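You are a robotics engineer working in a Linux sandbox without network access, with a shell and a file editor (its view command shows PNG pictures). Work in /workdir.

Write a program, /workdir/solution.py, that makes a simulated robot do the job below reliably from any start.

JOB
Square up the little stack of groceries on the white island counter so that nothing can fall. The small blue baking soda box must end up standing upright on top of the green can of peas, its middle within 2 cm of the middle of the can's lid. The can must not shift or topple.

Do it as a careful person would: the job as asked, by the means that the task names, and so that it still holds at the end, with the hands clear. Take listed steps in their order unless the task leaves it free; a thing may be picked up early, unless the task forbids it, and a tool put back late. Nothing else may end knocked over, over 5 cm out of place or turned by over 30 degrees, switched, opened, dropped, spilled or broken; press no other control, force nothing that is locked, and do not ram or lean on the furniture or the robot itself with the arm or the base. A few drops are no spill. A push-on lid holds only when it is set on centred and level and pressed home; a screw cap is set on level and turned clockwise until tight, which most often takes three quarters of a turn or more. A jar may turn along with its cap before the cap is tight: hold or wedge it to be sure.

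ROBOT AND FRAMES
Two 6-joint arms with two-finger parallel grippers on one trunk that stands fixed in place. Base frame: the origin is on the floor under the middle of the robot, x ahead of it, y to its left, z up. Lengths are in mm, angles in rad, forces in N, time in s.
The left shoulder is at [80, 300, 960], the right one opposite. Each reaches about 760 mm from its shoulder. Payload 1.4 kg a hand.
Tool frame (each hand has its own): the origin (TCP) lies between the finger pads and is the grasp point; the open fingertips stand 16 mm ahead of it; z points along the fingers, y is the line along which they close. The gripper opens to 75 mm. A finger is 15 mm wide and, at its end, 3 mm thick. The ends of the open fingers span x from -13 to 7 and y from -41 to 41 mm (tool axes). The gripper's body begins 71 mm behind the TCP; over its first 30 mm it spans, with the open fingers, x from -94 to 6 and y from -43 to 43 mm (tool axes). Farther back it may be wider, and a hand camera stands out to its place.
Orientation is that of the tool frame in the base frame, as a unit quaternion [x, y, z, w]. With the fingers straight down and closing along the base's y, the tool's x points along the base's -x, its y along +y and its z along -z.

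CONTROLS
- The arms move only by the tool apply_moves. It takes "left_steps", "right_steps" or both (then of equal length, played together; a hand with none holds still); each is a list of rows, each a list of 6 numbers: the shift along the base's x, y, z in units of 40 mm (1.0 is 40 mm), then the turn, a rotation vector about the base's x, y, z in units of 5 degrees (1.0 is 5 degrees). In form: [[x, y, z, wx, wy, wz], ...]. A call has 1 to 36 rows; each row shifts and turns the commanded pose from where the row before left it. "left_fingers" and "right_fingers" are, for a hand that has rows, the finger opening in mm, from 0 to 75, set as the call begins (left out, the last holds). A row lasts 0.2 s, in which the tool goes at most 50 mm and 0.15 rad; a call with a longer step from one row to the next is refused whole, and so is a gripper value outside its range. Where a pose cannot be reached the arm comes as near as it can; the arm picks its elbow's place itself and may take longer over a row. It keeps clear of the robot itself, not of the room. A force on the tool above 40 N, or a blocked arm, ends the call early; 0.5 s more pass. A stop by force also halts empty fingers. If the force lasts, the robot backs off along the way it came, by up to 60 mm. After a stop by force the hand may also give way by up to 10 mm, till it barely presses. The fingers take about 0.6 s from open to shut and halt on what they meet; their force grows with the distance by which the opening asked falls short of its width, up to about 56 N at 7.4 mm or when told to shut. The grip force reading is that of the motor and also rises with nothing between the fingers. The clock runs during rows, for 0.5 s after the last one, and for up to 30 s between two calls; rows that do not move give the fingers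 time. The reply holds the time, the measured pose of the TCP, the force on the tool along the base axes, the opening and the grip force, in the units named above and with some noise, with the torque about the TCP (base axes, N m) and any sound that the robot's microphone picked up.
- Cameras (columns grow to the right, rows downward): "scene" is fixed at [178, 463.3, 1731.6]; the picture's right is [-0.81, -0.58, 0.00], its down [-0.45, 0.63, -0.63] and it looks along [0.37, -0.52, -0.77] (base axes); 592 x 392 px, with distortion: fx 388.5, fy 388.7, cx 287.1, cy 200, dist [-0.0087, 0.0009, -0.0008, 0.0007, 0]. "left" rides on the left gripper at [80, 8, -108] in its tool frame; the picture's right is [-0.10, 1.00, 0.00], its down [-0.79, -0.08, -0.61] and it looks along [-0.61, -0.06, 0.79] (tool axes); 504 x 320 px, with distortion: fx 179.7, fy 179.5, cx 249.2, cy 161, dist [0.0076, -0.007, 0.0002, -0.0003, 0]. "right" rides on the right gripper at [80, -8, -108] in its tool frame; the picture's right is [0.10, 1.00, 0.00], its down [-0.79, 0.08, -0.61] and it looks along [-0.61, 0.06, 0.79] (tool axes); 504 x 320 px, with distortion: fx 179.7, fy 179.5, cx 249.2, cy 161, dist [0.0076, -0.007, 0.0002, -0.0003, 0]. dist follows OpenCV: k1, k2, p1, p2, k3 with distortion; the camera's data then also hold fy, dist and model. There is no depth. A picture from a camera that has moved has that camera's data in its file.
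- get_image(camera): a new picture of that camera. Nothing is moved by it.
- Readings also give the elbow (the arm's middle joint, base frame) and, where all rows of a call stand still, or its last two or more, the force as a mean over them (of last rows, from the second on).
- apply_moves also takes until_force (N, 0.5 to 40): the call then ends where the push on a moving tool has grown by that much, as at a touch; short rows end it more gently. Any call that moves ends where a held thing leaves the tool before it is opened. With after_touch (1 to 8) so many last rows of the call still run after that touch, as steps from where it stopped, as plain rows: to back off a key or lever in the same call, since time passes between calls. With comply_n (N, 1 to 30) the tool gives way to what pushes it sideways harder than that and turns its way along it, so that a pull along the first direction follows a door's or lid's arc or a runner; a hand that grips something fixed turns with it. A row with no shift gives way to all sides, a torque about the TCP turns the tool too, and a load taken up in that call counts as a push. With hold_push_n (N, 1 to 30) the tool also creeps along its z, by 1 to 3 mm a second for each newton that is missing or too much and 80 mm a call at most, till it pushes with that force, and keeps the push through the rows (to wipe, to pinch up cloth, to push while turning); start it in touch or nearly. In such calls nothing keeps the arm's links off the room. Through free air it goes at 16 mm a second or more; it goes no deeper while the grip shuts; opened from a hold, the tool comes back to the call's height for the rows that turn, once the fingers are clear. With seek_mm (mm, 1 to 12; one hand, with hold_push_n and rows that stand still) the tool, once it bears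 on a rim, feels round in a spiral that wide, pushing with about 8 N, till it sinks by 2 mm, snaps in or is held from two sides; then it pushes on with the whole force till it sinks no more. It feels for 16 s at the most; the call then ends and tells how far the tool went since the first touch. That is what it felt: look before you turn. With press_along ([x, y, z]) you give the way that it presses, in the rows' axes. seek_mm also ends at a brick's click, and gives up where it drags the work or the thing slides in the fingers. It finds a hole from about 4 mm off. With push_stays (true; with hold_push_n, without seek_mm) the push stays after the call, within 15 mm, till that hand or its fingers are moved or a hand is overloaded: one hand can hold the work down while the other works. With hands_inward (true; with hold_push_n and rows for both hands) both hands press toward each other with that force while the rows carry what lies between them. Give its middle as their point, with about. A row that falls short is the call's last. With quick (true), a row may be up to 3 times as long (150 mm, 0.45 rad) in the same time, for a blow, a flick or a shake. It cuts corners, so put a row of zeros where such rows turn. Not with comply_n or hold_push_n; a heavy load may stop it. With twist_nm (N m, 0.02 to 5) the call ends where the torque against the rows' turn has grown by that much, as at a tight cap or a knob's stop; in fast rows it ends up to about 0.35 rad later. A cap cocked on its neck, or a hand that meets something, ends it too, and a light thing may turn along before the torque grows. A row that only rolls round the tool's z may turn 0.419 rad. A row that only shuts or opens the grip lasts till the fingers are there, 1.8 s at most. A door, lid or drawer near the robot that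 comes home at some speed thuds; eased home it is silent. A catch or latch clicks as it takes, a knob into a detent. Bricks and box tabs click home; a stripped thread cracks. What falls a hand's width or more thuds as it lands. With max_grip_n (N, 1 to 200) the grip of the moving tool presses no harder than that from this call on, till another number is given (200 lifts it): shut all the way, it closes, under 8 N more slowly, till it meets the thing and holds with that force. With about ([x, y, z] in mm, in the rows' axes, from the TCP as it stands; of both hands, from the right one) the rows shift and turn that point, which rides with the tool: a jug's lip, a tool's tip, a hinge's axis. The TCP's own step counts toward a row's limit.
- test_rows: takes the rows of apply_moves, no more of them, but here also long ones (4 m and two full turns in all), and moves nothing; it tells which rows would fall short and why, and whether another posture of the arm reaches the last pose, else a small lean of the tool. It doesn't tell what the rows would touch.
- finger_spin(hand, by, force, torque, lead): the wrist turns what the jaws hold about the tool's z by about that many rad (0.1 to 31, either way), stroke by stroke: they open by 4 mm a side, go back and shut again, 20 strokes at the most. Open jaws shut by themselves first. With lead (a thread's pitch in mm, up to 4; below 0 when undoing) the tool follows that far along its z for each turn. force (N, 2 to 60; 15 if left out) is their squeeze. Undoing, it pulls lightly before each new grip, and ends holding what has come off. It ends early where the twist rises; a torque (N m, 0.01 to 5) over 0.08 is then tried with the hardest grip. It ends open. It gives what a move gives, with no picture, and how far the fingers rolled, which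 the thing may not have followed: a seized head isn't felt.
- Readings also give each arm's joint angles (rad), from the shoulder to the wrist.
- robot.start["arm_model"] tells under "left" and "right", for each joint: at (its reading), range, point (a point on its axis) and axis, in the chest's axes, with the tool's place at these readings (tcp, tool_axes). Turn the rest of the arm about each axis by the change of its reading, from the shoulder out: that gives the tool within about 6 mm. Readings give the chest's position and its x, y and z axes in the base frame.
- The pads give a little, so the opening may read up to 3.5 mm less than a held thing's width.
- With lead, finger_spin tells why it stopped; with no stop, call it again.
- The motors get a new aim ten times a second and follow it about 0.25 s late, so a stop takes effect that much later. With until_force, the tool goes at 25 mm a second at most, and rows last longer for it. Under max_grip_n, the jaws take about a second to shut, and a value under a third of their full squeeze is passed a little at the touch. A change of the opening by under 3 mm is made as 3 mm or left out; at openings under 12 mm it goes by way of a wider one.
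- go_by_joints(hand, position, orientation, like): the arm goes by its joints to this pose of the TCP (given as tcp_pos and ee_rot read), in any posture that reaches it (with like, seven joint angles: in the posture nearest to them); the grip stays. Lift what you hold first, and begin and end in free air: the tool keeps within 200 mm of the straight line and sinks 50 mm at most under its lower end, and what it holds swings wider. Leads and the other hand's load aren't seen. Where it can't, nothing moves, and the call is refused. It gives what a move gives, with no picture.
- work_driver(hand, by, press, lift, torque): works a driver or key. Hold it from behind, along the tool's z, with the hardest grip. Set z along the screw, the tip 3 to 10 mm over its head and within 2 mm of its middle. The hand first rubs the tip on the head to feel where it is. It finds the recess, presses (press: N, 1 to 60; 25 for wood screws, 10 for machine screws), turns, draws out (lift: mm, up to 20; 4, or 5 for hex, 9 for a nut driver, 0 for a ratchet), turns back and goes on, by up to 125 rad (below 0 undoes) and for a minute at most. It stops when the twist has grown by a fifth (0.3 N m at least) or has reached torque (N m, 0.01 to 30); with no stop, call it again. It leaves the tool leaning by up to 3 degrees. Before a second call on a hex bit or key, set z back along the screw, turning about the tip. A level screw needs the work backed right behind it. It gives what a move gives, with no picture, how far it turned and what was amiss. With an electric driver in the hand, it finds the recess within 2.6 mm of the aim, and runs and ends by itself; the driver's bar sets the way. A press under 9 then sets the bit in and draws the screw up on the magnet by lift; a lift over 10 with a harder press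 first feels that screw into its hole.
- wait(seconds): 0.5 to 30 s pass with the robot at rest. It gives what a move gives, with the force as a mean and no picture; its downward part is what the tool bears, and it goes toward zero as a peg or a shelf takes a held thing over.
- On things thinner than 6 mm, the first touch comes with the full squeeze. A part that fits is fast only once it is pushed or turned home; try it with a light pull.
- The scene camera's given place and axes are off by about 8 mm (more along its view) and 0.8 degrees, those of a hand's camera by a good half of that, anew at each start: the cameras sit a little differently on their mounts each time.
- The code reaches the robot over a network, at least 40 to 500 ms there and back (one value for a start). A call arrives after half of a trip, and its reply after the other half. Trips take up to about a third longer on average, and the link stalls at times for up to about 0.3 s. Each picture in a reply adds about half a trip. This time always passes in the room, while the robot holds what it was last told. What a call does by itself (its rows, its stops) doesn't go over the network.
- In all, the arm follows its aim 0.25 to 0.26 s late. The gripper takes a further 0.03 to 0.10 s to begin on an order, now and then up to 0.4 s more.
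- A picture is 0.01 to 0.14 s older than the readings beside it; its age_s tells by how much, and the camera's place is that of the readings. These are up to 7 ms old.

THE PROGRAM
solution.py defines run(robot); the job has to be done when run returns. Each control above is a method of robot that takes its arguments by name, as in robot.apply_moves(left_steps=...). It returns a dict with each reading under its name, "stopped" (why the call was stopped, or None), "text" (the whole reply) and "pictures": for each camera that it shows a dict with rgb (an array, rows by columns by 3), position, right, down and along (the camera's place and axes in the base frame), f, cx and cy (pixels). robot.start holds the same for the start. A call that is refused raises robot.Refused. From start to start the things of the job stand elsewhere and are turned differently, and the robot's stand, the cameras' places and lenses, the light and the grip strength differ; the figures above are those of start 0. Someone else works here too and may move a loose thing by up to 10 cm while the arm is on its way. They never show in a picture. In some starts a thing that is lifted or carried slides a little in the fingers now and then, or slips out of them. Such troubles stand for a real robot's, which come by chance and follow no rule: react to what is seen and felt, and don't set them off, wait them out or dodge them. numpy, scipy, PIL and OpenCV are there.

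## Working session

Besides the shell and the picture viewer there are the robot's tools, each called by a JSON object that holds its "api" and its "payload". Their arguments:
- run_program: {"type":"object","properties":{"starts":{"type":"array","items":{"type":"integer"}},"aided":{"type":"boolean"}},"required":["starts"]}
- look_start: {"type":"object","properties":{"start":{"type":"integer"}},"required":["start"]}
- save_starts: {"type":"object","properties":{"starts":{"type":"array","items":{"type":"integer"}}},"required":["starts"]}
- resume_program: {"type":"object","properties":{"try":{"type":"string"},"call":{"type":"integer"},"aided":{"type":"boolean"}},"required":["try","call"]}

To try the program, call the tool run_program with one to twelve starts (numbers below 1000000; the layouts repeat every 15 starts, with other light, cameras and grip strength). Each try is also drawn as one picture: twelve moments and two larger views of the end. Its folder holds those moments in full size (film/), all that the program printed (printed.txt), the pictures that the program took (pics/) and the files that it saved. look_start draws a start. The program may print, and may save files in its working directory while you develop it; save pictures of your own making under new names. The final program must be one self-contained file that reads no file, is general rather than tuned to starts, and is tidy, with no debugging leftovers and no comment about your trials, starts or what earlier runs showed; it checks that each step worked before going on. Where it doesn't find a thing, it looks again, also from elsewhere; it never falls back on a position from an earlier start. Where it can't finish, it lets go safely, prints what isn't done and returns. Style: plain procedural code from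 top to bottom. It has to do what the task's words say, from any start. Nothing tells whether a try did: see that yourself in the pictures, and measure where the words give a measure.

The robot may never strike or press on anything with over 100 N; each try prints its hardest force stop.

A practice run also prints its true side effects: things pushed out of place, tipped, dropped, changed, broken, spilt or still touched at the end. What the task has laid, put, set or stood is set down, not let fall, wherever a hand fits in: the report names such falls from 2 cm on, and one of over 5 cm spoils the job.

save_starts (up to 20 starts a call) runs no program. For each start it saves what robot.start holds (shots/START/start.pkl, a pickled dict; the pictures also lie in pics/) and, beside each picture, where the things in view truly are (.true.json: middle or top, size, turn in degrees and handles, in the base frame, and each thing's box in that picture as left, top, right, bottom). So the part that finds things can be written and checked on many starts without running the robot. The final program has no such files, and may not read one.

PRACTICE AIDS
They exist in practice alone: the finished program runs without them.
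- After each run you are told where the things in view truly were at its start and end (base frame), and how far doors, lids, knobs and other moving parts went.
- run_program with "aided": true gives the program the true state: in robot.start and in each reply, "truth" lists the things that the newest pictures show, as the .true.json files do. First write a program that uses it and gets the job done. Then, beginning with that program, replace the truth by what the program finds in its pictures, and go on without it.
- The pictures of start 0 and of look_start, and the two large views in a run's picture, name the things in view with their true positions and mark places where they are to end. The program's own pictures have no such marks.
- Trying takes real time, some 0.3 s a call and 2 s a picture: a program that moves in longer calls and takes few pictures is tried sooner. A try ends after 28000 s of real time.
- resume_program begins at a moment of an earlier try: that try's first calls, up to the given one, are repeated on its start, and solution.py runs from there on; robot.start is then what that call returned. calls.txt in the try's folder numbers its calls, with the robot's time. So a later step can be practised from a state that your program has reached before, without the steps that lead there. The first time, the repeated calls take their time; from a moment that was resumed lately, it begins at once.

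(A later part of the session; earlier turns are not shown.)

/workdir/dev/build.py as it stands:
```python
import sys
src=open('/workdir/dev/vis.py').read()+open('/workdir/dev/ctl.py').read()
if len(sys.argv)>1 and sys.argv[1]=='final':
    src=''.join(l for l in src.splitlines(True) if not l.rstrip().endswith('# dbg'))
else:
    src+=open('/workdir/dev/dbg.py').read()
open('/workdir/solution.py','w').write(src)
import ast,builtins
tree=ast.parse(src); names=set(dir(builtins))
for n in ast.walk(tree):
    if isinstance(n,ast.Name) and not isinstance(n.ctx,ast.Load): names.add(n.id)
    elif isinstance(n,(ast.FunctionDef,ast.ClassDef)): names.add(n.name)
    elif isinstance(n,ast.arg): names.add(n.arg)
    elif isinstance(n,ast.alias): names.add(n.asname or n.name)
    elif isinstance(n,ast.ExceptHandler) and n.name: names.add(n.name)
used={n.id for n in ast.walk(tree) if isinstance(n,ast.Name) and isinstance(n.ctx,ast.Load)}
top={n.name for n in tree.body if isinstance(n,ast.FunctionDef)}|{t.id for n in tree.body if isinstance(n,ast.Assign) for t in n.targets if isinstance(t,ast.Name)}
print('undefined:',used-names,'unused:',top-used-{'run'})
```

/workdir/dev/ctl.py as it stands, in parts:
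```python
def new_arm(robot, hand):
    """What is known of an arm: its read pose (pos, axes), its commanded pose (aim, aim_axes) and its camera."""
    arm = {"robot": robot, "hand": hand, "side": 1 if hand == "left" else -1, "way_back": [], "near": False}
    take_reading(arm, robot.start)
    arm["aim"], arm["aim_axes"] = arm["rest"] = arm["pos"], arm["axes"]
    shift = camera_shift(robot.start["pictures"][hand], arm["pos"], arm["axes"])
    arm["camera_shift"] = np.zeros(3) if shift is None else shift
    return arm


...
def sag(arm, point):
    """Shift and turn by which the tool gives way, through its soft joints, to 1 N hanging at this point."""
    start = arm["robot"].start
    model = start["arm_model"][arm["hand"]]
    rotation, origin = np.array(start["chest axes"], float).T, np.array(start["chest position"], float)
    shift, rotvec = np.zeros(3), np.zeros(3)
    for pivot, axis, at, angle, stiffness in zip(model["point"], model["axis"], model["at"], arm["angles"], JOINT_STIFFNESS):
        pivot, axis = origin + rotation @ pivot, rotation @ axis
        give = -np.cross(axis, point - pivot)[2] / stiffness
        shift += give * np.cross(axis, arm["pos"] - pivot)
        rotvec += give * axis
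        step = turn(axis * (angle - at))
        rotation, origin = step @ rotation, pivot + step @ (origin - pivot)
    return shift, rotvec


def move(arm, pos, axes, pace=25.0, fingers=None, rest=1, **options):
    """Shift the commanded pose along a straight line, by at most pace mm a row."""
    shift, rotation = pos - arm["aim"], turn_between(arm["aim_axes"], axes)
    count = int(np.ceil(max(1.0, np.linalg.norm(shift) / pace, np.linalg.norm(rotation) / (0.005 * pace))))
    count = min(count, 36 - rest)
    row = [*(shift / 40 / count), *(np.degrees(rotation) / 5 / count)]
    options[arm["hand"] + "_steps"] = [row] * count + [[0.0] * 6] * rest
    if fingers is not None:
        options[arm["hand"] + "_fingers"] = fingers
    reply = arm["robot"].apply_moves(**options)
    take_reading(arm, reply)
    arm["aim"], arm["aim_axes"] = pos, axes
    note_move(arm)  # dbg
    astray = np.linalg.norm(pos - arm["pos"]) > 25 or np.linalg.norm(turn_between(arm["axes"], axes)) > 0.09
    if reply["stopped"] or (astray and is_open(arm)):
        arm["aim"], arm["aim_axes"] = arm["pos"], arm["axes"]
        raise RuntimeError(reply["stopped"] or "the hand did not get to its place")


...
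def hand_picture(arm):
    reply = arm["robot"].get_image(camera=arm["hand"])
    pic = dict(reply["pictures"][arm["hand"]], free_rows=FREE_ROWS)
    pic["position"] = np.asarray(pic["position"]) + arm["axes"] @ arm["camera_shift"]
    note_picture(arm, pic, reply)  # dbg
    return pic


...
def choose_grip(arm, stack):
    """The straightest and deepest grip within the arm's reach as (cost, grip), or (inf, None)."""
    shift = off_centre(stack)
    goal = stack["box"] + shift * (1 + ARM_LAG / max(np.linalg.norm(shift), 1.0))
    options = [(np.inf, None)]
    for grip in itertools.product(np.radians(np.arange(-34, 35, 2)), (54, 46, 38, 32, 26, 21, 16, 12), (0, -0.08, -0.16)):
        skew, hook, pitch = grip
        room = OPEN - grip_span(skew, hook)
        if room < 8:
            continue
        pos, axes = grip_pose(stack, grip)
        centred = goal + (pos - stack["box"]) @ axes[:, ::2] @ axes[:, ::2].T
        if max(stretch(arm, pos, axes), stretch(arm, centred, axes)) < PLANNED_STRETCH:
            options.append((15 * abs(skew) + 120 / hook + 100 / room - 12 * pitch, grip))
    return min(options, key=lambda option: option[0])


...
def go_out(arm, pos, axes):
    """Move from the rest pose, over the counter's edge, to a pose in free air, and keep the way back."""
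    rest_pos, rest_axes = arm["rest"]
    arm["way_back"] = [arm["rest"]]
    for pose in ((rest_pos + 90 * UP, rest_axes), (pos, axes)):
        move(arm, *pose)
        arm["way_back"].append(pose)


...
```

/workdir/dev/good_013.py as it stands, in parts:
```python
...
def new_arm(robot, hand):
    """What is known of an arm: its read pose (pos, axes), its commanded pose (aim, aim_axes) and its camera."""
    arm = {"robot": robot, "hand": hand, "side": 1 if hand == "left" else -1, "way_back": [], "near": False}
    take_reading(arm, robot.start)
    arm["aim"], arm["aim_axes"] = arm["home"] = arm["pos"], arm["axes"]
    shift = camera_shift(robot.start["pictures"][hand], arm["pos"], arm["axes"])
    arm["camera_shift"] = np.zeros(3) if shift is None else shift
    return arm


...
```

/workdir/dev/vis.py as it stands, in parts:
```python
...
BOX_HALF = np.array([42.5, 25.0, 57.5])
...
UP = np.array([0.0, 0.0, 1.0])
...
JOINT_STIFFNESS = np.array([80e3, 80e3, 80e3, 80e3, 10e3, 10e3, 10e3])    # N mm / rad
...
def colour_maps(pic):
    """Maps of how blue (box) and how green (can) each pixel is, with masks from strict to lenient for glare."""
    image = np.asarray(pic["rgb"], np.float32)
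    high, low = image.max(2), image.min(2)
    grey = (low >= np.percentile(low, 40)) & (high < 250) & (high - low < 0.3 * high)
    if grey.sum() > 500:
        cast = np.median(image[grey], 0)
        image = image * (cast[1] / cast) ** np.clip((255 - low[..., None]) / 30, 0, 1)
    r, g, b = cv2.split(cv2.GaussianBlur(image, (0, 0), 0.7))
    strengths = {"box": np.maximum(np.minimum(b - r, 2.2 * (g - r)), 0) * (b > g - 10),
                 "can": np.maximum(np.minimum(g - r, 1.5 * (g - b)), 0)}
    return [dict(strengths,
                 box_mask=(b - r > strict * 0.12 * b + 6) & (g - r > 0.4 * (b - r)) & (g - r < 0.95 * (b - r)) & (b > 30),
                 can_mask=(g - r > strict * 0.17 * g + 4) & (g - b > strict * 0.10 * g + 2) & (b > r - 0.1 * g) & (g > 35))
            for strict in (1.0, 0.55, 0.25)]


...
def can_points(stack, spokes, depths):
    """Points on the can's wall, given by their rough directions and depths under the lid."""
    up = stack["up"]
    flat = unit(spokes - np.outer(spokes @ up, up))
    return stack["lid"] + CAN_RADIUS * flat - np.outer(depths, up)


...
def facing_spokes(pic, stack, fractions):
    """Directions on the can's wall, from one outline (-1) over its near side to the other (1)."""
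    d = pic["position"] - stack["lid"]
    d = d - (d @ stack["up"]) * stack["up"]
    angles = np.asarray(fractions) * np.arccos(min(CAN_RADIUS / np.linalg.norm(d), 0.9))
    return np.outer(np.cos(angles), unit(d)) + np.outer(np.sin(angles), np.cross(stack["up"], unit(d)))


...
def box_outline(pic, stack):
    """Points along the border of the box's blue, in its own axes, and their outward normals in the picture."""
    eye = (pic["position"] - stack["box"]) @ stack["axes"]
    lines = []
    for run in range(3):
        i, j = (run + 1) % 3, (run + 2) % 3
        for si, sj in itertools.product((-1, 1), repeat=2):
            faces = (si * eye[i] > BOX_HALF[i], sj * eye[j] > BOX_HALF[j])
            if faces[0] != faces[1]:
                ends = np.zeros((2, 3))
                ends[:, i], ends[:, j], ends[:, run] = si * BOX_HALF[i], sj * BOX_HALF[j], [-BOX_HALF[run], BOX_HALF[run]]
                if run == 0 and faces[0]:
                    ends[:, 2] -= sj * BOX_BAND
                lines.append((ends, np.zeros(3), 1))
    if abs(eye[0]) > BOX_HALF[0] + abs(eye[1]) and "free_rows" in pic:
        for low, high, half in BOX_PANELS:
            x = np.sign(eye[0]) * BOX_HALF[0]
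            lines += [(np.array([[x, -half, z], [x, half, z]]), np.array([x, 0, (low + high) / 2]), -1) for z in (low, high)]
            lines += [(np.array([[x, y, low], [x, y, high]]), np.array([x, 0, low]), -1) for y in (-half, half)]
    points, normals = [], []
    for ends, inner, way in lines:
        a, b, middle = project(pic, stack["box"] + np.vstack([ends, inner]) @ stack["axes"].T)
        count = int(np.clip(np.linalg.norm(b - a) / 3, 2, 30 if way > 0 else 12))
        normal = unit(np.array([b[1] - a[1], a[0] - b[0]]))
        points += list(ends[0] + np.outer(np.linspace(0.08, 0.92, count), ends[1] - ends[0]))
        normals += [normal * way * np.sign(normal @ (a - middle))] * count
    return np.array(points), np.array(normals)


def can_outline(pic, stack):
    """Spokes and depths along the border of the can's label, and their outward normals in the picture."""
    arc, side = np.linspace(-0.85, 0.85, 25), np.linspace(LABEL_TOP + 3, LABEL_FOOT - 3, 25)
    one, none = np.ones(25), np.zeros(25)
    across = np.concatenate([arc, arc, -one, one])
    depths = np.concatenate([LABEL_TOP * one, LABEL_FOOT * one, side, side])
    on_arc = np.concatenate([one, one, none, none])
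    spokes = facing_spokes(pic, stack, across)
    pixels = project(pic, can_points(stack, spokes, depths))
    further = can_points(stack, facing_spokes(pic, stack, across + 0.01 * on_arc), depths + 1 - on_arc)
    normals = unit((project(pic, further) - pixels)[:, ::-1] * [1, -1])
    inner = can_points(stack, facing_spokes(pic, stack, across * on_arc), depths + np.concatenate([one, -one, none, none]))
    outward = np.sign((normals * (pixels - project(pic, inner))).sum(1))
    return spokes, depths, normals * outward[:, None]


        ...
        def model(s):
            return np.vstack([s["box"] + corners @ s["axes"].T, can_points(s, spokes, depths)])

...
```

```bash
cd /workdir; python - <<'E'
def sub(p,pairs):
    s=open(p).read()
    for a,b in pairs:
        assert s.count(a)==1,a
        s=s.replace(a,b)
    open(p,'w').write(s)
sub('dev/vis.py',[
('''    return [dict(strengths,
                 box_mask=(b - r > strict * 0.12 * b + 6) & (g - r > 0.4 * (b - r)) & (g - r < 0.95 * (b - r)) & (b > 30),
                 can_mask=(g - r > strict * 0.17 * g + 4) & (g - b > strict * 0.10 * g + 2) & (b > r - 0.1 * g) & (g > 35))
''','''    bluish = (g - r > 0.4 * (b - r)) & (g - r < 0.95 * (b - r)) & (b > 30)
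    greenish = (b > r - 0.1 * g) & (g > 35)
    return [dict(strengths, box_mask=bluish & (b - r > strict * 0.12 * b + 6),
                 can_mask=greenish & (g - r > strict * 0.17 * g + 4) & (g - b > strict * 0.10 * g + 2))
'''),
('''                ends[:, i], ends[:, j], ends[:, run] = si * BOX_HALF[i], sj * BOX_HALF[j], [-BOX_HALF[run], BOX_HALF[run]]
''','''                ends[:, i], ends[:, j] = si * BOX_HALF[i], sj * BOX_HALF[j]
                ends[:, run] = -BOX_HALF[run], BOX_HALF[run]
'''),
('''            lines += [(np.array([[x, -half, z], [x, half, z]]), np.array([x, 0, (low + high) / 2]), -1) for z in (low, high)]
''','''            centre = np.array([x, 0, (low + high) / 2])
            lines += [(np.array([[x, -half, z], [x, half, z]]), centre, -1) for z in (low, high)]
'''),
('''    inner = can_points(stack, facing_spokes(pic, stack, across * on_arc), depths + np.concatenate([one, -one, none, none]))
''','''    inner_depths = depths + np.concatenate([one, -one, none, none])
    inner = can_points(stack, facing_spokes(pic, stack, across * on_arc), inner_depths)
''')])
sub('dev/ctl.py',[
('''    for pivot, axis, at, angle, stiffness in zip(model["point"], model["axis"], model["at"], arm["angles"], JOINT_STIFFNESS):
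''','''    joints = zip(model["point"], model["axis"], model["at"], arm["angles"], JOINT_STIFFNESS)
    for pivot, axis, at, angle, stiffness in joints:
'''),
('''    for grip in itertools.product(np.radians(np.arange(-34, 35, 2)), (54, 46, 38, 32, 26, 21, 16, 12), (0, -0.08, -0.16)):
''','''    skews, hooks, pitches = np.radians(np.arange(-34, 35, 2)), (54, 46, 38, 32, 26, 21, 16, 12), (0, -0.08, -0.16)
    for grip in itertools.product(skews, hooks, pitches):
'''),
('arm["aim"], arm["aim_axes"] = arm["rest"] =','arm["aim"], arm["aim_axes"] = arm["home"] ='),
('''    """Move from the rest pose, over the counter's edge, to a pose in free air, and keep the way back."""
    rest_pos, rest_axes = arm["rest"]
    arm["way_back"] = [arm["rest"]]
    for pose in ((rest_pos + 90 * UP, rest_axes), (pos, axes)):
''','''    """Move from the home pose, over the counter's edge, to a pose in free air, and keep the way back."""
    home_pos, home_axes = arm["home"]
    arm["way_back"] = [arm["home"]]
    for pose in ((home_pos + 90 * UP, home_axes), (pos, axes)):
''')])
E
python dev/build.py final; awk 'length>120{print FNR": "length}' solution.py; cp solution.py dev/final_a.py; python -c "print([(k,k%15) for k in range(205,217)])"
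```

```text
undefined: set() unused: set()
[(205, 10), (206, 11), (207, 12), (208, 13), (209, 14), (210, 0), (211, 1), (212, 2), (213, 3), (214, 4), (215, 5), (216, 6)]
```

{"api": "run_program", "payload": {"starts": [205,206,207,208,209,210,211,212,213,214,215,216]}}

```text
start 205: the program ran to its end; ended at 46 s after 28 calls; force stops 0; side effects: none; picture: runs/017_start205/film.png
truly, at the start (base frame, mm): food box middle [680.0, -47.0, 1078.0], turned -72.0 degrees; food can middle [699.0, -36.0, 965.0], turned -162.0 degrees; cookie mold drawer middle [708.0, 481.0, 765.0], slid to 0.0 (shut 0.0, open 316.0); odds drawer middle [708.0, -496.0, 765.0], slid to 0.0 (shut 0.0, open 316.0); napkin drawer middle [707.0, -10.0, 765.0], slid to 0.0 (shut 0.0, open 316.0)
truly, at the end (base frame, mm): food box middle [699.0, -34.0, 1078.0], turned -70.0 degrees; food can middle [699.0, -36.0, 965.0], turned -162.0 degrees; cookie mold drawer middle [708.0, 481.0, 765.0], slid to 0.0 (shut 0.0, open 316.0); odds drawer middle [708.0, -496.0, 765.0], slid to 0.0 (shut 0.0, open 316.0); napkin drawer middle [707.0, -10.0, 765.0], slid to 0.0 (shut 0.0, open 316.0)
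truly, parts that move: cookie mold drawer slides from 0 (shut) to 316 (open) mm: 0 at the start, 0 to 0 on the way, 0 at the end; odds drawer slides from 0 (shut) to 316 (open) mm: 0 at the start, 0 to 0 on the way, 0 at the end; napkin drawer slides from 0 (shut) to 316 (open) mm: 0 at the start, 0 to 0 on the way, 0 at the end; nutcracker lever turns from 0 (shut) to 55 (open) degrees: -0 at the start, -0 to -0 on the way, -0 at the end; waffle iron switch turns from 0 (shut) to 44 (open) degrees: -0 at the start, -0 to -0 on the way, -0 at the end; waffle iron lid turns from 0 (shut) to 102 (open) degrees: -0 at the start, -0 to -0 on the way, -0 at the end
Done: the box stands on the can, 1 mm from the middle of its lid.

start 206: the program ran to its end; ended at 47 s after 28 calls; force stops 0; side effects: none; picture: runs/017_start206/film.png
truly, at the start (base frame, mm): food box middle [734.0, 1.0, 1078.0], turned 103.0 degrees; food can middle [714.0, -9.0, 965.0], turned 13.0 degrees; odds drawer middle [758.0, -396.0, 765.0], slid to 0.0 (shut 0.0, open 316.0); napkin drawer middle [757.0, 90.0, 765.0], slid to 0.0 (shut 0.0, open 316.0)
truly, at the end (base frame, mm): food box middle [713.0, -5.0, 1078.0], turned 128.0 degrees; food can middle [714.0, -9.0, 965.0], turned 13.0 degrees; odds drawer middle [758.0, -396.0, 765.0], slid to 0.0 (shut 0.0, open 316.0); napkin drawer middle [757.0, 90.0, 765.0], slid to 0.0 (shut 0.0, open 316.0)
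truly, parts that move: odds drawer slides from 0 (shut) to 316 (open) mm: 0 at the start, 0 to 0 on the way, 0 at the end; napkin drawer slides from 0 (shut) to 316 (open) mm: 0 at the start, 0 to 0 on the way, 0 at the end; waffle iron switch turns from 0 (shut) to 44 (open) degrees: -0 at the start, -0 to -0 on the way, -0 at the end; nutcracker lever turns from 0 (shut) to 55 (open) degrees: -0 at the start, -0 to -0 on the way, -0 at the end; waffle iron lid turns from 0 (shut) to 102 (open) degrees: -0 at the start, -0 to -0 on the way, -0 at the end
Done: the box stands on the can, 3 mm from the middle of its lid.

start 207: the program ran to its end; ended at 51 s after 28 calls; force stops 0; side effects: none; picture: runs/017_start207/film.png
truly, at the start (base frame, mm): food box middle [656.0, 31.0, 1078.0], turned -40.0 degrees; food can middle [666.0, 51.0, 965.0], turned -130.0 degrees; odds drawer middle [708.0, -446.0, 765.0], slid to 0.0 (shut 0.0, open 316.0); cookie mold drawer middle [708.0, 531.0, 765.0], slid to 0.0 (shut 0.0, open 316.0); napkin drawer middle [707.0, 40.0, 765.0], slid to 0.0 (shut 0.0, open 316.0)
truly, at the end (base frame, mm): food box middle [665.0, 49.0, 1078.0], turned -41.0 degrees; food can middle [666.0, 51.0, 965.0], turned -130.0 degrees; odds drawer middle [708.0, -446.0, 765.0], slid to 0.0 (shut 0.0, open 316.0); cookie mold drawer middle [708.0, 531.0, 765.0], slid to 0.0 (shut 0.0, open 316.0); napkin drawer middle [707.0, 40.0, 765.0], slid to 0.0 (shut 0.0, open 316.0)
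truly, parts that move: odds drawer slides from 0 (shut) to 316 (open) mm: 0 at the start, 0 to 0 on the way, 0 at the end; cookie mold drawer slides from 0 (shut) to 316 (open) mm: 0 at the start, 0 to 0 on the way, 0 at the end; napkin drawer slides from 0 (shut) to 316 (open) mm: 0 at the start, 0 to 0 on the way, 0 at the end; waffle iron switch turns from 0 (shut) to 44 (open) degrees: -0 at the start, -0 to -0 on the way, -0 at the end; nutcracker lever turns from 0 (shut) to 55 (open) degrees: -0 at the start, -0 to -0 on the way, -0 at the end; waffle iron lid turns from 0 (shut) to 102 (open) degrees: -0 at the start, -0 to -0 on the way, -0 at the end
Done: the box stands on the can, 4 mm from the middle of its lid.

start 208: the program ran to its end; ended at 52 s after 28 calls; force stops 0; side effects: none; picture: runs/017_start208/film.png
truly, at the start (base frame, mm): food box middle [651.0, -60.0, 1078.0], turned -82.0 degrees; food can middle [671.0, -52.0, 965.0], turned -172.0 degrees; odds drawer middle [708.0, -396.0, 765.0], slid to 0.0 (shut 0.0, open 316.0); napkin drawer middle [707.0, 90.0, 765.0], slid to 0.0 (shut 0.0, open 316.0); cookie mold drawer middle [708.0, 581.0, 765.0], slid to 0.0 (shut 0.0, open 316.0)
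truly, at the end (base frame, mm): food box middle [671.0, -50.0, 1078.0], turned -76.0 degrees; food can middle [671.0, -52.0, 965.0], turned -172.0 degrees; odds drawer middle [708.0, -396.0, 765.0], slid to 0.0 (shut 0.0, open 316.0); napkin drawer middle [707.0, 90.0, 765.0], slid to 0.0 (shut 0.0, open 316.0); cookie mold drawer middle [708.0, 581.0, 765.0], slid to 0.0 (shut 0.0, open 316.0)
truly, parts that move: odds drawer slides from 0 (shut) to 316 (open) mm: 0 at the start, 0 to 0 on the way, 0 at the end; napkin drawer slides from 0 (shut) to 316 (open) mm: 0 at the start, 0 to 0 on the way, 0 at the end; cookie mold drawer slides from 0 (shut) to 316 (open) mm: 0 at the start, 0 to 0 on the way, 0 at the end; waffle iron switch turns from 0 (shut) to 44 (open) degrees: -0 at the start, -0 to -0 on the way, -0 at the end; nutcracker lever turns from 0 (shut) to 55 (open) degrees: -0 at the start, -0 to -0 on the way, -0 at the end; waffle iron lid turns from 0 (shut) to 102 (open) degrees: -0 at the start, -0 to -0 on the way, -0 at the end
Done: the box stands on the can, 1 mm from the middle of its lid.

start 209: the program ran to its end; ended at 44 s after 28 calls; force stops 0; side effects: none; picture: runs/017_start209/film.png
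truly, at the start (base frame, mm): food box middle [688.0, -2.0, 1078.0], turned 46.0 degrees; food can middle [669.0, 9.0, 965.0], turned -44.0 degrees; odds drawer middle [708.0, -446.0, 765.0], slid to 0.0 (shut 0.0, open 316.0); cookie mold drawer middle [708.0, 531.0, 765.0], slid to 0.0 (shut 0.0, open 316.0); napkin drawer middle [707.0, 40.0, 765.0], slid to 0.0 (shut 0.0, open 316.0)
truly, at the end (base frame, mm): food box middle [670.0, 9.0, 1078.0], turned 45.0 degrees; food can middle [669.0, 9.0, 965.0], turned -44.0 degrees; odds drawer middle [708.0, -446.0, 765.0], slid to 0.0 (shut 0.0, open 316.0); cookie mold drawer middle [708.0, 531.0, 765.0], slid to 0.0 (shut 0.0, open 316.0); napkin drawer middle [707.0, 40.0, 765.0], slid to 0.0 (shut 0.0, open 316.0)
truly, parts that move: odds drawer slides from 0 (shut) to 316 (open) mm: 0 at the start, 0 to 0 on the way, 0 at the end; cookie mold drawer slides from 0 (shut) to 316 (open) mm: 0 at the start, 0 to 0 on the way, 0 at the end; napkin drawer slides from 0 (shut) to 316 (open) mm: 0 at the start, 0 to 0 on the way, 0 at the end; waffle iron switch turns from 0 (shut) to 44 (open) degrees: -0 at the start, -0 to -0 on the way, -0 at the end; waffle iron lid turns from 0 (shut) to 102 (open) degrees: -0 at the start, -0 to -0 on the way, -0 at the end; nutcracker lever turns from 0 (shut) to 55 (open) degrees: -0 at the start, -0 to -0 on the way, -0 at the end
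Done: the box stands on the can, 4 mm from the middle of its lid.

start 210: the program ran to its end; ended at 51 s after 28 calls; force stops 0; side effects: none; picture: runs/017_start210/film.png
truly, at the start (base frame, mm): food box middle [700.0, -5.0, 1078.0], turned -32.0 degrees; food can middle [707.0, 16.0, 965.0], turned -122.0 degrees; odds drawer middle [708.0, -446.0, 765.0], slid to 0.0 (shut 0.0, open 316.0); cookie mold drawer middle [708.0, 531.0, 765.0], slid to 0.0 (shut 0.0, open 316.0); napkin drawer middle [707.0, 40.0, 765.0], slid to 0.0 (shut 0.0, open 316.0)
truly, at the end (base frame, mm): food box middle [708.0, 14.0, 1078.0], turned -33.0 degrees; food can middle [707.0, 16.0, 965.0], turned -122.0 degrees; odds drawer middle [708.0, -446.0, 765.0], slid to 0.0 (shut 0.0, open 316.0); cookie mold drawer middle [708.0, 531.0, 765.0], slid to 0.0 (shut 0.0, open 316.0); napkin drawer middle [707.0, 40.0, 765.0], slid to 0.0 (shut 0.0, open 316.0)
truly, parts that move: odds drawer slides from 0 (shut) to 316 (open) mm: 0 at the start, 0 to 0 on the way, 0 at the end; cookie mold drawer slides from 0 (shut) to 316 (open) mm: 0 at the start, 0 to 0 on the way, 0 at the end; napkin drawer slides from 0 (shut) to 316 (open) mm: 0 at the start, 0 to 0 on the way, 0 at the end; waffle iron switch turns from 0 (shut) to 44 (open) degrees: -0 at the start, -0 to -0 on the way, -0 at the end; nutcracker lever turns from 0 (shut) to 55 (open) degrees: -0 at the start, -0 to -0 on the way, -0 at the end; waffle iron lid turns from 0 (shut) to 102 (open) degrees: -0 at the start, -0 to -0 on the way, -0 at the end
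Done: the box stands on the can, 4 mm from the middle of its lid.

start 211: the program ran to its end; ended at 47 s after 28 calls; force stops 0; side effects: none; picture: runs/017_start211/film.png
truly, at the start (base frame, mm): food box middle [662.0, -120.0, 1078.0], turned 111.0 degrees; food can middle [644.0, -132.0, 965.0], turned 21.0 degrees; odds drawer middle [708.0, -446.0, 765.0], slid to 0.0 (shut 0.0, open 316.0); cookie mold drawer middle [708.0, 531.0, 765.0], slid to 0.0 (shut 0.0, open 316.0); napkin drawer middle [707.0, 40.0, 765.0], slid to 0.0 (shut 0.0, open 316.0)
truly, at the end (base frame, mm): food box middle [642.0, -132.0, 1078.0], turned 111.0 degrees; food can middle [644.0, -132.0, 965.0], turned 21.0 degrees; odds drawer middle [708.0, -446.0, 765.0], slid to 0.0 (shut 0.0, open 316.0); cookie mold drawer middle [708.0, 531.0, 765.0], slid to 0.0 (shut 0.0, open 316.0); napkin drawer middle [707.0, 40.0, 765.0], slid to 0.0 (shut 0.0, open 316.0)
truly, parts that move: odds drawer slides from 0 (shut) to 316 (open) mm: 0 at the start, 0 to 0 on the way, 0 at the end; cookie mold drawer slides from 0 (shut) to 316 (open) mm: 0 at the start, 0 to 0 on the way, 0 at the end; napkin drawer slides from 0 (shut) to 316 (open) mm: 0 at the start, 0 to 0 on the way, 0 at the end; waffle iron switch turns from 0 (shut) to 44 (open) degrees: -0 at the start, -0 to -0 on the way, -0 at the end; nutcracker lever turns from 0 (shut) to 55 (open) degrees: -0 at the start, -0 to -0 on the way, -0 at the end; waffle iron lid turns from 0 (shut) to 102 (open) degrees: -0 at the start, -0 to -0 on the way, -0 at the end
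Done: the box stands on the can, 1 mm from the middle of its lid.

start 212: the program ran to its end; ended at 51 s after 28 calls; force stops 0; side effects: none; picture: runs/017_start212/film.png
truly, at the start (base frame, mm): food box middle [646.0, 3.0, 1078.0], turned 114.0 degrees; food can middle [629.0, -10.0, 965.0], turned 24.0 degrees; odds drawer middle [708.0, -396.0, 765.0], slid to 0.0 (shut 0.0, open 316.0); napkin drawer middle [707.0, 90.0, 765.0], slid to 0.0 (shut 0.0, open 316.0); cookie mold drawer middle [708.0, 581.0, 765.0], slid to 0.0 (shut 0.0, open 316.0)
truly, at the end (base frame, mm): food box middle [627.0, -10.0, 1078.0], turned 115.0 degrees; food can middle [629.0, -10.0, 965.0], turned 24.0 degrees; odds drawer middle [708.0, -396.0, 765.0], slid to 0.0 (shut 0.0, open 316.0); napkin drawer middle [707.0, 90.0, 765.0], slid to 0.0 (shut 0.0, open 316.0); cookie mold drawer middle [708.0, 581.0, 765.0], slid to 0.0 (shut 0.0, open 316.0)
truly, parts that move: odds drawer slides from 0 (shut) to 316 (open) mm: 0 at the start, 0 to 0 on the way, 0 at the end; napkin drawer slides from 0 (shut) to 316 (open) mm: 0 at the start, 0 to 0 on the way, 0 at the end; cookie mold drawer slides from 0 (shut) to 316 (open) mm: 0 at the start, 0 to 0 on the way, 0 at the end; waffle iron switch turns from 0 (shut) to 44 (open) degrees: -0 at the start, -0 to -0 on the way, -0 at the end; nutcracker lever turns from 0 (shut) to 55 (open) degrees: -0 at the start, -0 to -0 on the way, -0 at the end; waffle iron lid turns from 0 (shut) to 102 (open) degrees: -0 at the start, -0 to -0 on the way, -0 at the end
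Done: the box stands on the can, 2 mm from the middle of its lid.

start 213: the program ran to its end; ended at 43 s after 27 calls; force stops 0; side effects: none; picture: runs/017_start213/film.png
truly, at the start (base frame, mm): food box middle [677.0, 32.0, 1078.0], turned 30.0 degrees; food can middle [662.0, 48.0, 965.0], turned -60.0 degrees; odds drawer middle [708.0, -396.0, 765.0], slid to 0.0 (shut 0.0, open 316.0); napkin drawer middle [707.0, 90.0, 765.0], slid to 0.0 (shut 0.0, open 316.0); cookie mold drawer middle [708.0, 581.0, 765.0], slid to 0.0 (shut 0.0, open 316.0)
truly, at the end (base frame, mm): food box middle [669.0, 47.0, 1078.0], turned 29.0 degrees; food can middle [662.0, 48.0, 965.0], turned -60.0 degrees; odds drawer middle [708.0, -396.0, 765.0], slid to 0.0 (shut 0.0, open 316.0); napkin drawer middle [707.0, 90.0, 765.0], slid to 0.0 (shut 0.0, open 316.0); cookie mold drawer middle [708.0, 581.0, 765.0], slid to 0.0 (shut 0.0, open 316.0)
truly, parts that move: odds drawer slides from 0 (shut) to 316 (open) mm: 0 at the start, 0 to 0 on the way, 0 at the end; napkin drawer slides from 0 (shut) to 316 (open) mm: 0 at the start, 0 to 0 on the way, 0 at the end; cookie mold drawer slides from 0 (shut) to 316 (open) mm: 0 at the start, 0 to 0 on the way, 0 at the end; waffle iron switch turns from 0 (shut) to 44 (open) degrees: -0 at the start, -0 to -0 on the way, -0 at the end; waffle iron lid turns from 0 (shut) to 102 (open) degrees: -0 at the start, -0 to -0 on the way, -0 at the end; nutcracker lever turns from 0 (shut) to 55 (open) degrees: -0 at the start, -0 to -0 on the way, -0 at the end
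Done: the box stands on the can, 7 mm from the middle of its lid.

start 214: the program ran to its end; ended at 52 s after 28 calls; force stops 0; side effects: none; picture: runs/017_start214/film.png
truly, at the start (base frame, mm): food box middle [657.0, 17.0, 1078.0], turned -28.0 degrees; food can middle [663.0, 38.0, 965.0], turned -119.0 degrees; cookie mold drawer middle [708.0, 481.0, 765.0], slid to 0.0 (shut 0.0, open 316.0); odds drawer middle [708.0, -496.0, 765.0], slid to 0.0 (shut 0.0, open 316.0); napkin drawer middle [707.0, -10.0, 765.0], slid to 0.0 (shut 0.0, open 316.0)
truly, at the end (base frame, mm): food box middle [665.0, 37.0, 1078.0], turned -29.0 degrees; food can middle [663.0, 38.0, 965.0], turned -119.0 degrees; cookie mold drawer middle [708.0, 481.0, 765.0], slid to 0.0 (shut 0.0, open 316.0); odds drawer middle [708.0, -496.0, 765.0], slid to 0.0 (shut 0.0, open 316.0); napkin drawer middle [707.0, -10.0, 765.0], slid to 0.0 (shut 0.0, open 316.0)
truly, parts that move: cookie mold drawer slides from 0 (shut) to 316 (open) mm: 0 at the start, 0 to 0 on the way, 0 at the end; odds drawer slides from 0 (shut) to 316 (open) mm: 0 at the start, 0 to 0 on the way, 0 at the end; napkin drawer slides from 0 (shut) to 316 (open) mm: 0 at the start, 0 to 0 on the way, 0 at the end; waffle iron switch turns from 0 (shut) to 44 (open) degrees: -0 at the start, -0 to -0 on the way, -0 at the end; nutcracker lever turns from 0 (shut) to 55 (open) degrees: -0 at the start, -0 to -0 on the way, -0 at the end; waffle iron lid turns from 0 (shut) to 102 (open) degrees: -0 at the start, -0 to -0 on the way, -0 at the end
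Done: the box stands on the can, 6 mm from the middle of its lid.

start 215: the program ran to its end; ended at 90 s after 52 calls; force stops 0; side effects: none; picture: runs/017_start215/film.png
truly, at the start (base frame, mm): food box middle [642.0, -59.0, 1078.0], turned 12.0 degrees; food can middle [633.0, -39.0, 965.0], turned -79.0 degrees; odds drawer middle [708.0, -396.0, 765.0], slid to 0.0 (shut 0.0, open 316.0); napkin drawer middle [707.0, 90.0, 765.0], slid to 0.0 (shut 0.0, open 316.0); cookie mold drawer middle [708.0, 581.0, 765.0], slid to 0.0 (shut 0.0, open 316.0)
truly, at the end (base frame, mm): food box middle [633.0, -40.0, 1078.0], turned 11.0 degrees; food can middle [633.0, -39.0, 965.0], turned -78.0 degrees; odds drawer middle [708.0, -396.0, 765.0], slid to 0.0 (shut 0.0, open 316.0); napkin drawer middle [707.0, 90.0, 765.0], slid to 0.0 (shut 0.0, open 316.0); cookie mold drawer middle [708.0, 581.0, 765.0], slid to 0.0 (shut 0.0, open 316.0)
truly, parts that move: odds drawer slides from 0 (shut) to 316 (open) mm: 0 at the start, 0 to 0 on the way, 0 at the end; napkin drawer slides from 0 (shut) to 316 (open) mm: 0 at the start, 0 to 0 on the way, 0 at the end; cookie mold drawer slides from 0 (shut) to 316 (open) mm: 0 at the start, 0 to 0 on the way, 0 at the end; waffle iron switch turns from 0 (shut) to 44 (open) degrees: -0 at the start, -0 to -0 on the way, -0 at the end; waffle iron lid turns from 0 (shut) to 102 (open) degrees: -0 at the start, -0 to -0 on the way, -0 at the end
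Done: the box stands on the can, 4 mm from the middle of its lid.

start 216: the program ran to its end; ended at 52 s after 28 calls; force stops 0; side effects: none; picture: runs/017_start216/film.png
truly, at the start (base frame, mm): food box middle [713.0, 29.0, 1078.0], turned 44.0 degrees; food can middle [695.0, 41.0, 965.0], turned -46.0 degrees; odds drawer middle [708.0, -396.0, 765.0], slid to 0.0 (shut 0.0, open 316.0); napkin drawer middle [707.0, 90.0, 765.0], slid to 0.0 (shut 0.0, open 316.0); cookie mold drawer middle [708.0, 581.0, 765.0], slid to 0.0 (shut 0.0, open 316.0)
truly, at the end (base frame, mm): food box middle [698.0, 40.0, 1078.0], turned 43.0 degrees; food can middle [695.0, 41.0, 965.0], turned -46.0 degrees; odds drawer middle [708.0, -396.0, 765.0], slid to 0.0 (shut 0.0, open 316.0); napkin drawer middle [707.0, 90.0, 765.0], slid to 0.0 (shut 0.0, open 316.0); cookie mold drawer middle [708.0, 581.0, 765.0], slid to 0.0 (shut 0.0, open 316.0)
truly, parts that move: odds drawer slides from 0 (shut) to 316 (open) mm: 0 at the start, 0 to 0 on the way, 0 at the end; napkin drawer slides from 0 (shut) to 316 (open) mm: 0 at the start, 0 to 0 on the way, 0 at the end; cookie mold drawer slides from 0 (shut) to 316 (open) mm: 0 at the start, 0 to 0 on the way, 0 at the end; waffle iron switch turns from 0 (shut) to 44 (open) degrees: -0 at the start, -0 to -0 on the way, -0 at the end; waffle iron lid turns from 0 (shut) to 102 (open) degrees: -0 at the start, -0 to -0 on the way, -0 at the end; nutcracker lever turns from 0 (shut) to 55 (open) degrees: -0 at the start, -0 to -0 on the way, -0 at the end
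Done: the box stands on the can, 5 mm from the middle of its lid.
```

View /workdir/runs/017_start215/film.png

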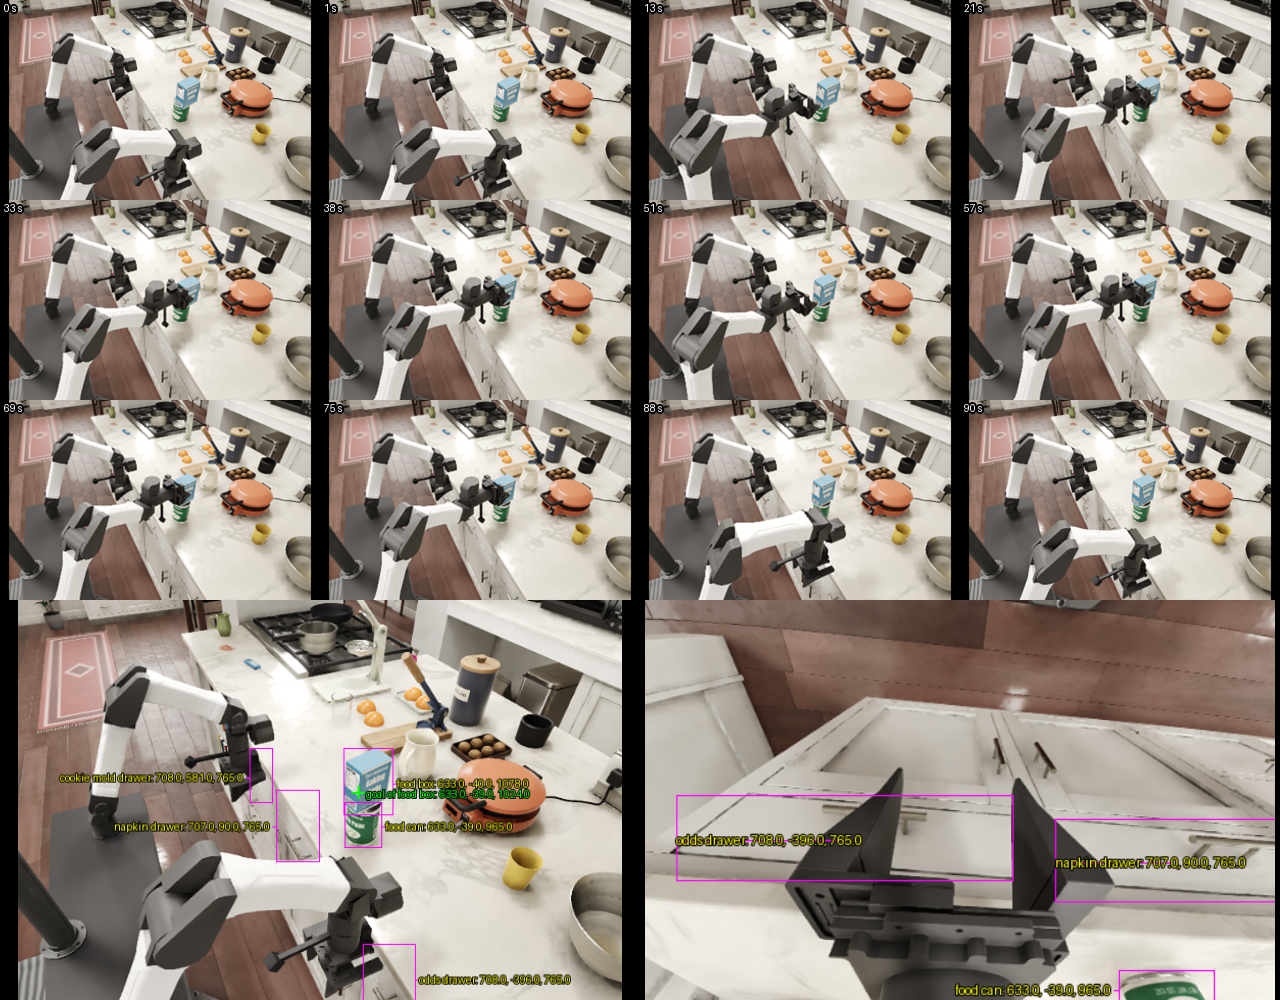

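```bash
cd /workdir; paste -sd' ' runs/017_start215/calls.txt | sed 's/apply_moves/M/g; s/get_image/PIC/g'; ls runs/017_start215 runs/017_start215/pics | head -60
```

```text
1 0.5 s PIC 2 3.1 s M 3 6.4 s M 4 6.8 s PIC 5 9.9 s M 6 10.2 s PIC 7 13.3 s M 8 13.6 s PIC 9 16.5 s M 10 17.8 s M 11 20.9 s M 12 21.2 s PIC 13 23.0 s M 14 24.3 s M 15 25.6 s M 16 26.9 s M 17 29.6 s M 18 30.1 s PIC 19 32.6 s M 20 33.0 s PIC 21 35.7 s M 22 36.1 s PIC 23 38.0 s M 24 38.5 s PIC 25 41.5 s M 26 43.0 s M 27 44.5 s M 28 47.8 s M 29 48.2 s PIC 30 51.0 s M 31 51.5 s PIC 32 54.3 s M 33 57.4 s M 34 57.8 s PIC 35 59.5 s M 36 61.2 s M 37 63.9 s M 38 64.3 s PIC 39 67.0 s M 40 67.3 s PIC 41 69.2 s M 42 69.6 s PIC 43 71.5 s M 44 71.9 s PIC 45 74.7 s M 46 76.2 s M 47 77.8 s M 48 81.0 s M 49 81.4 s PIC 50 84.5 s M 51 87.8 s M 52 89.7 s M
runs/017_start215:
calls.txt
film
film.png
pics
printed.txt
solution.py

runs/017_start215/pics:
000_left.json
000_left.png
000_right.json
000_right.png
000_scene.json
000_scene.png
001_scene.json
001_scene.png
005_right.json
005_right.png
007_right.json
007_right.png
010_right.json
010_right.png
015_right.json
015_right.png
022_right.json
022_right.png
025_right.json
025_right.png
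027_right.json
027_right.png
030_right.json
030_right.png
036_right.json
036_right.png
039_right.json
039_right.png
043_right.json
043_right.png
048_right.json
048_right.png
050_right.json
050_right.png
053_right.json
053_right.png
055_right.json
055_right.png
062_right.json
062_right.png
```

```bash
cd /workdir; python dev/build.py
```

```text
undefined: set() unused: set()
```

{"api": "run_program", "payload": {"starts": [215,213], "aided": true}}

```text
start 215: the program ran to its end; ended at 84 s after 49 calls; force stops 0; side effects: none; picture: runs/018_start215/film.png
truly, at the start (base frame, mm): food box middle [642.0, -59.0, 1078.0], turned 12.0 degrees; food can middle [633.0, -39.0, 965.0], turned -79.0 degrees; odds drawer middle [708.0, -396.0, 765.0], slid to 0.0 (shut 0.0, open 316.0); napkin drawer middle [707.0, 90.0, 765.0], slid to 0.0 (shut 0.0, open 316.0); cookie mold drawer middle [708.0, 581.0, 765.0], slid to 0.0 (shut 0.0, open 316.0)
truly, at the end (base frame, mm): food box middle [638.0, -39.0, 1078.0], turned 11.0 degrees; food can middle [633.0, -39.0, 965.0], turned -78.0 degrees; odds drawer middle [708.0, -396.0, 765.0], slid to 0.0 (shut 0.0, open 316.0); napkin drawer middle [707.0, 90.0, 765.0], slid to 0.0 (shut 0.0, open 316.0); cookie mold drawer middle [708.0, 581.0, 765.0], slid to 0.0 (shut 0.0, open 316.0)
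truly, parts that move: odds drawer slides from 0 (shut) to 316 (open) mm: 0 at the start, 0 to 0 on the way, 0 at the end; napkin drawer slides from 0 (shut) to 316 (open) mm: 0 at the start, 0 to 0 on the way, 0 at the end; cookie mold drawer slides from 0 (shut) to 316 (open) mm: 0 at the start, 0 to 0 on the way, 0 at the end; waffle iron switch turns from 0 (shut) to 44 (open) degrees: -0 at the start, -0 to -0 on the way, -0 at the end; waffle iron lid turns from 0 (shut) to 102 (open) degrees: -0 at the start, -0 to -0 on the way, -0 at the end
Done: the box stands on the can, 8 mm from the middle of its lid.

start 213: the program ran to its end; ended at 41 s after 27 calls; force stops 0; side effects: none; picture: runs/018_start213/film.png
truly, at the start (base frame, mm): food box middle [677.0, 32.0, 1078.0], turned 30.0 degrees; food can middle [662.0, 48.0, 965.0], turned -60.0 degrees; odds drawer middle [708.0, -396.0, 765.0], slid to 0.0 (shut 0.0, open 316.0); napkin drawer middle [707.0, 90.0, 765.0], slid to 0.0 (shut 0.0, open 316.0); cookie mold drawer middle [708.0, 581.0, 765.0], slid to 0.0 (shut 0.0, open 316.0)
truly, at the end (base frame, mm): food box middle [669.0, 47.0, 1078.0], turned 29.0 degrees; food can middle [662.0, 48.0, 965.0], turned -60.0 degrees; odds drawer middle [708.0, -396.0, 765.0], slid to 0.0 (shut 0.0, open 316.0); napkin drawer middle [707.0, 90.0, 765.0], slid to 0.0 (shut 0.0, open 316.0); cookie mold drawer middle [708.0, 581.0, 765.0], slid to 0.0 (shut 0.0, open 316.0)
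truly, parts that move: odds drawer slides from 0 (shut) to 316 (open) mm: 0 at the start, 0 to 0 on the way, 0 at the end; napkin drawer slides from 0 (shut) to 316 (open) mm: 0 at the start, 0 to 0 on the way, 0 at the end; cookie mold drawer slides from 0 (shut) to 316 (open) mm: 0 at the start, 0 to 0 on the way, 0 at the end; waffle iron switch turns from 0 (shut) to 44 (open) degrees: -0 at the start, -0 to -0 on the way, -0 at the end; waffle iron lid turns from 0 (shut) to 102 (open) degrees: -0 at the start, -0 to -0 on the way, -0 at the end; nutcracker lever turns from 0 (shut) to 55 (open) degrees: -0 at the start, -0 to -0 on the way, -0 at the end
Done: the box stands on the can, 3 mm from the middle of its lid.
```

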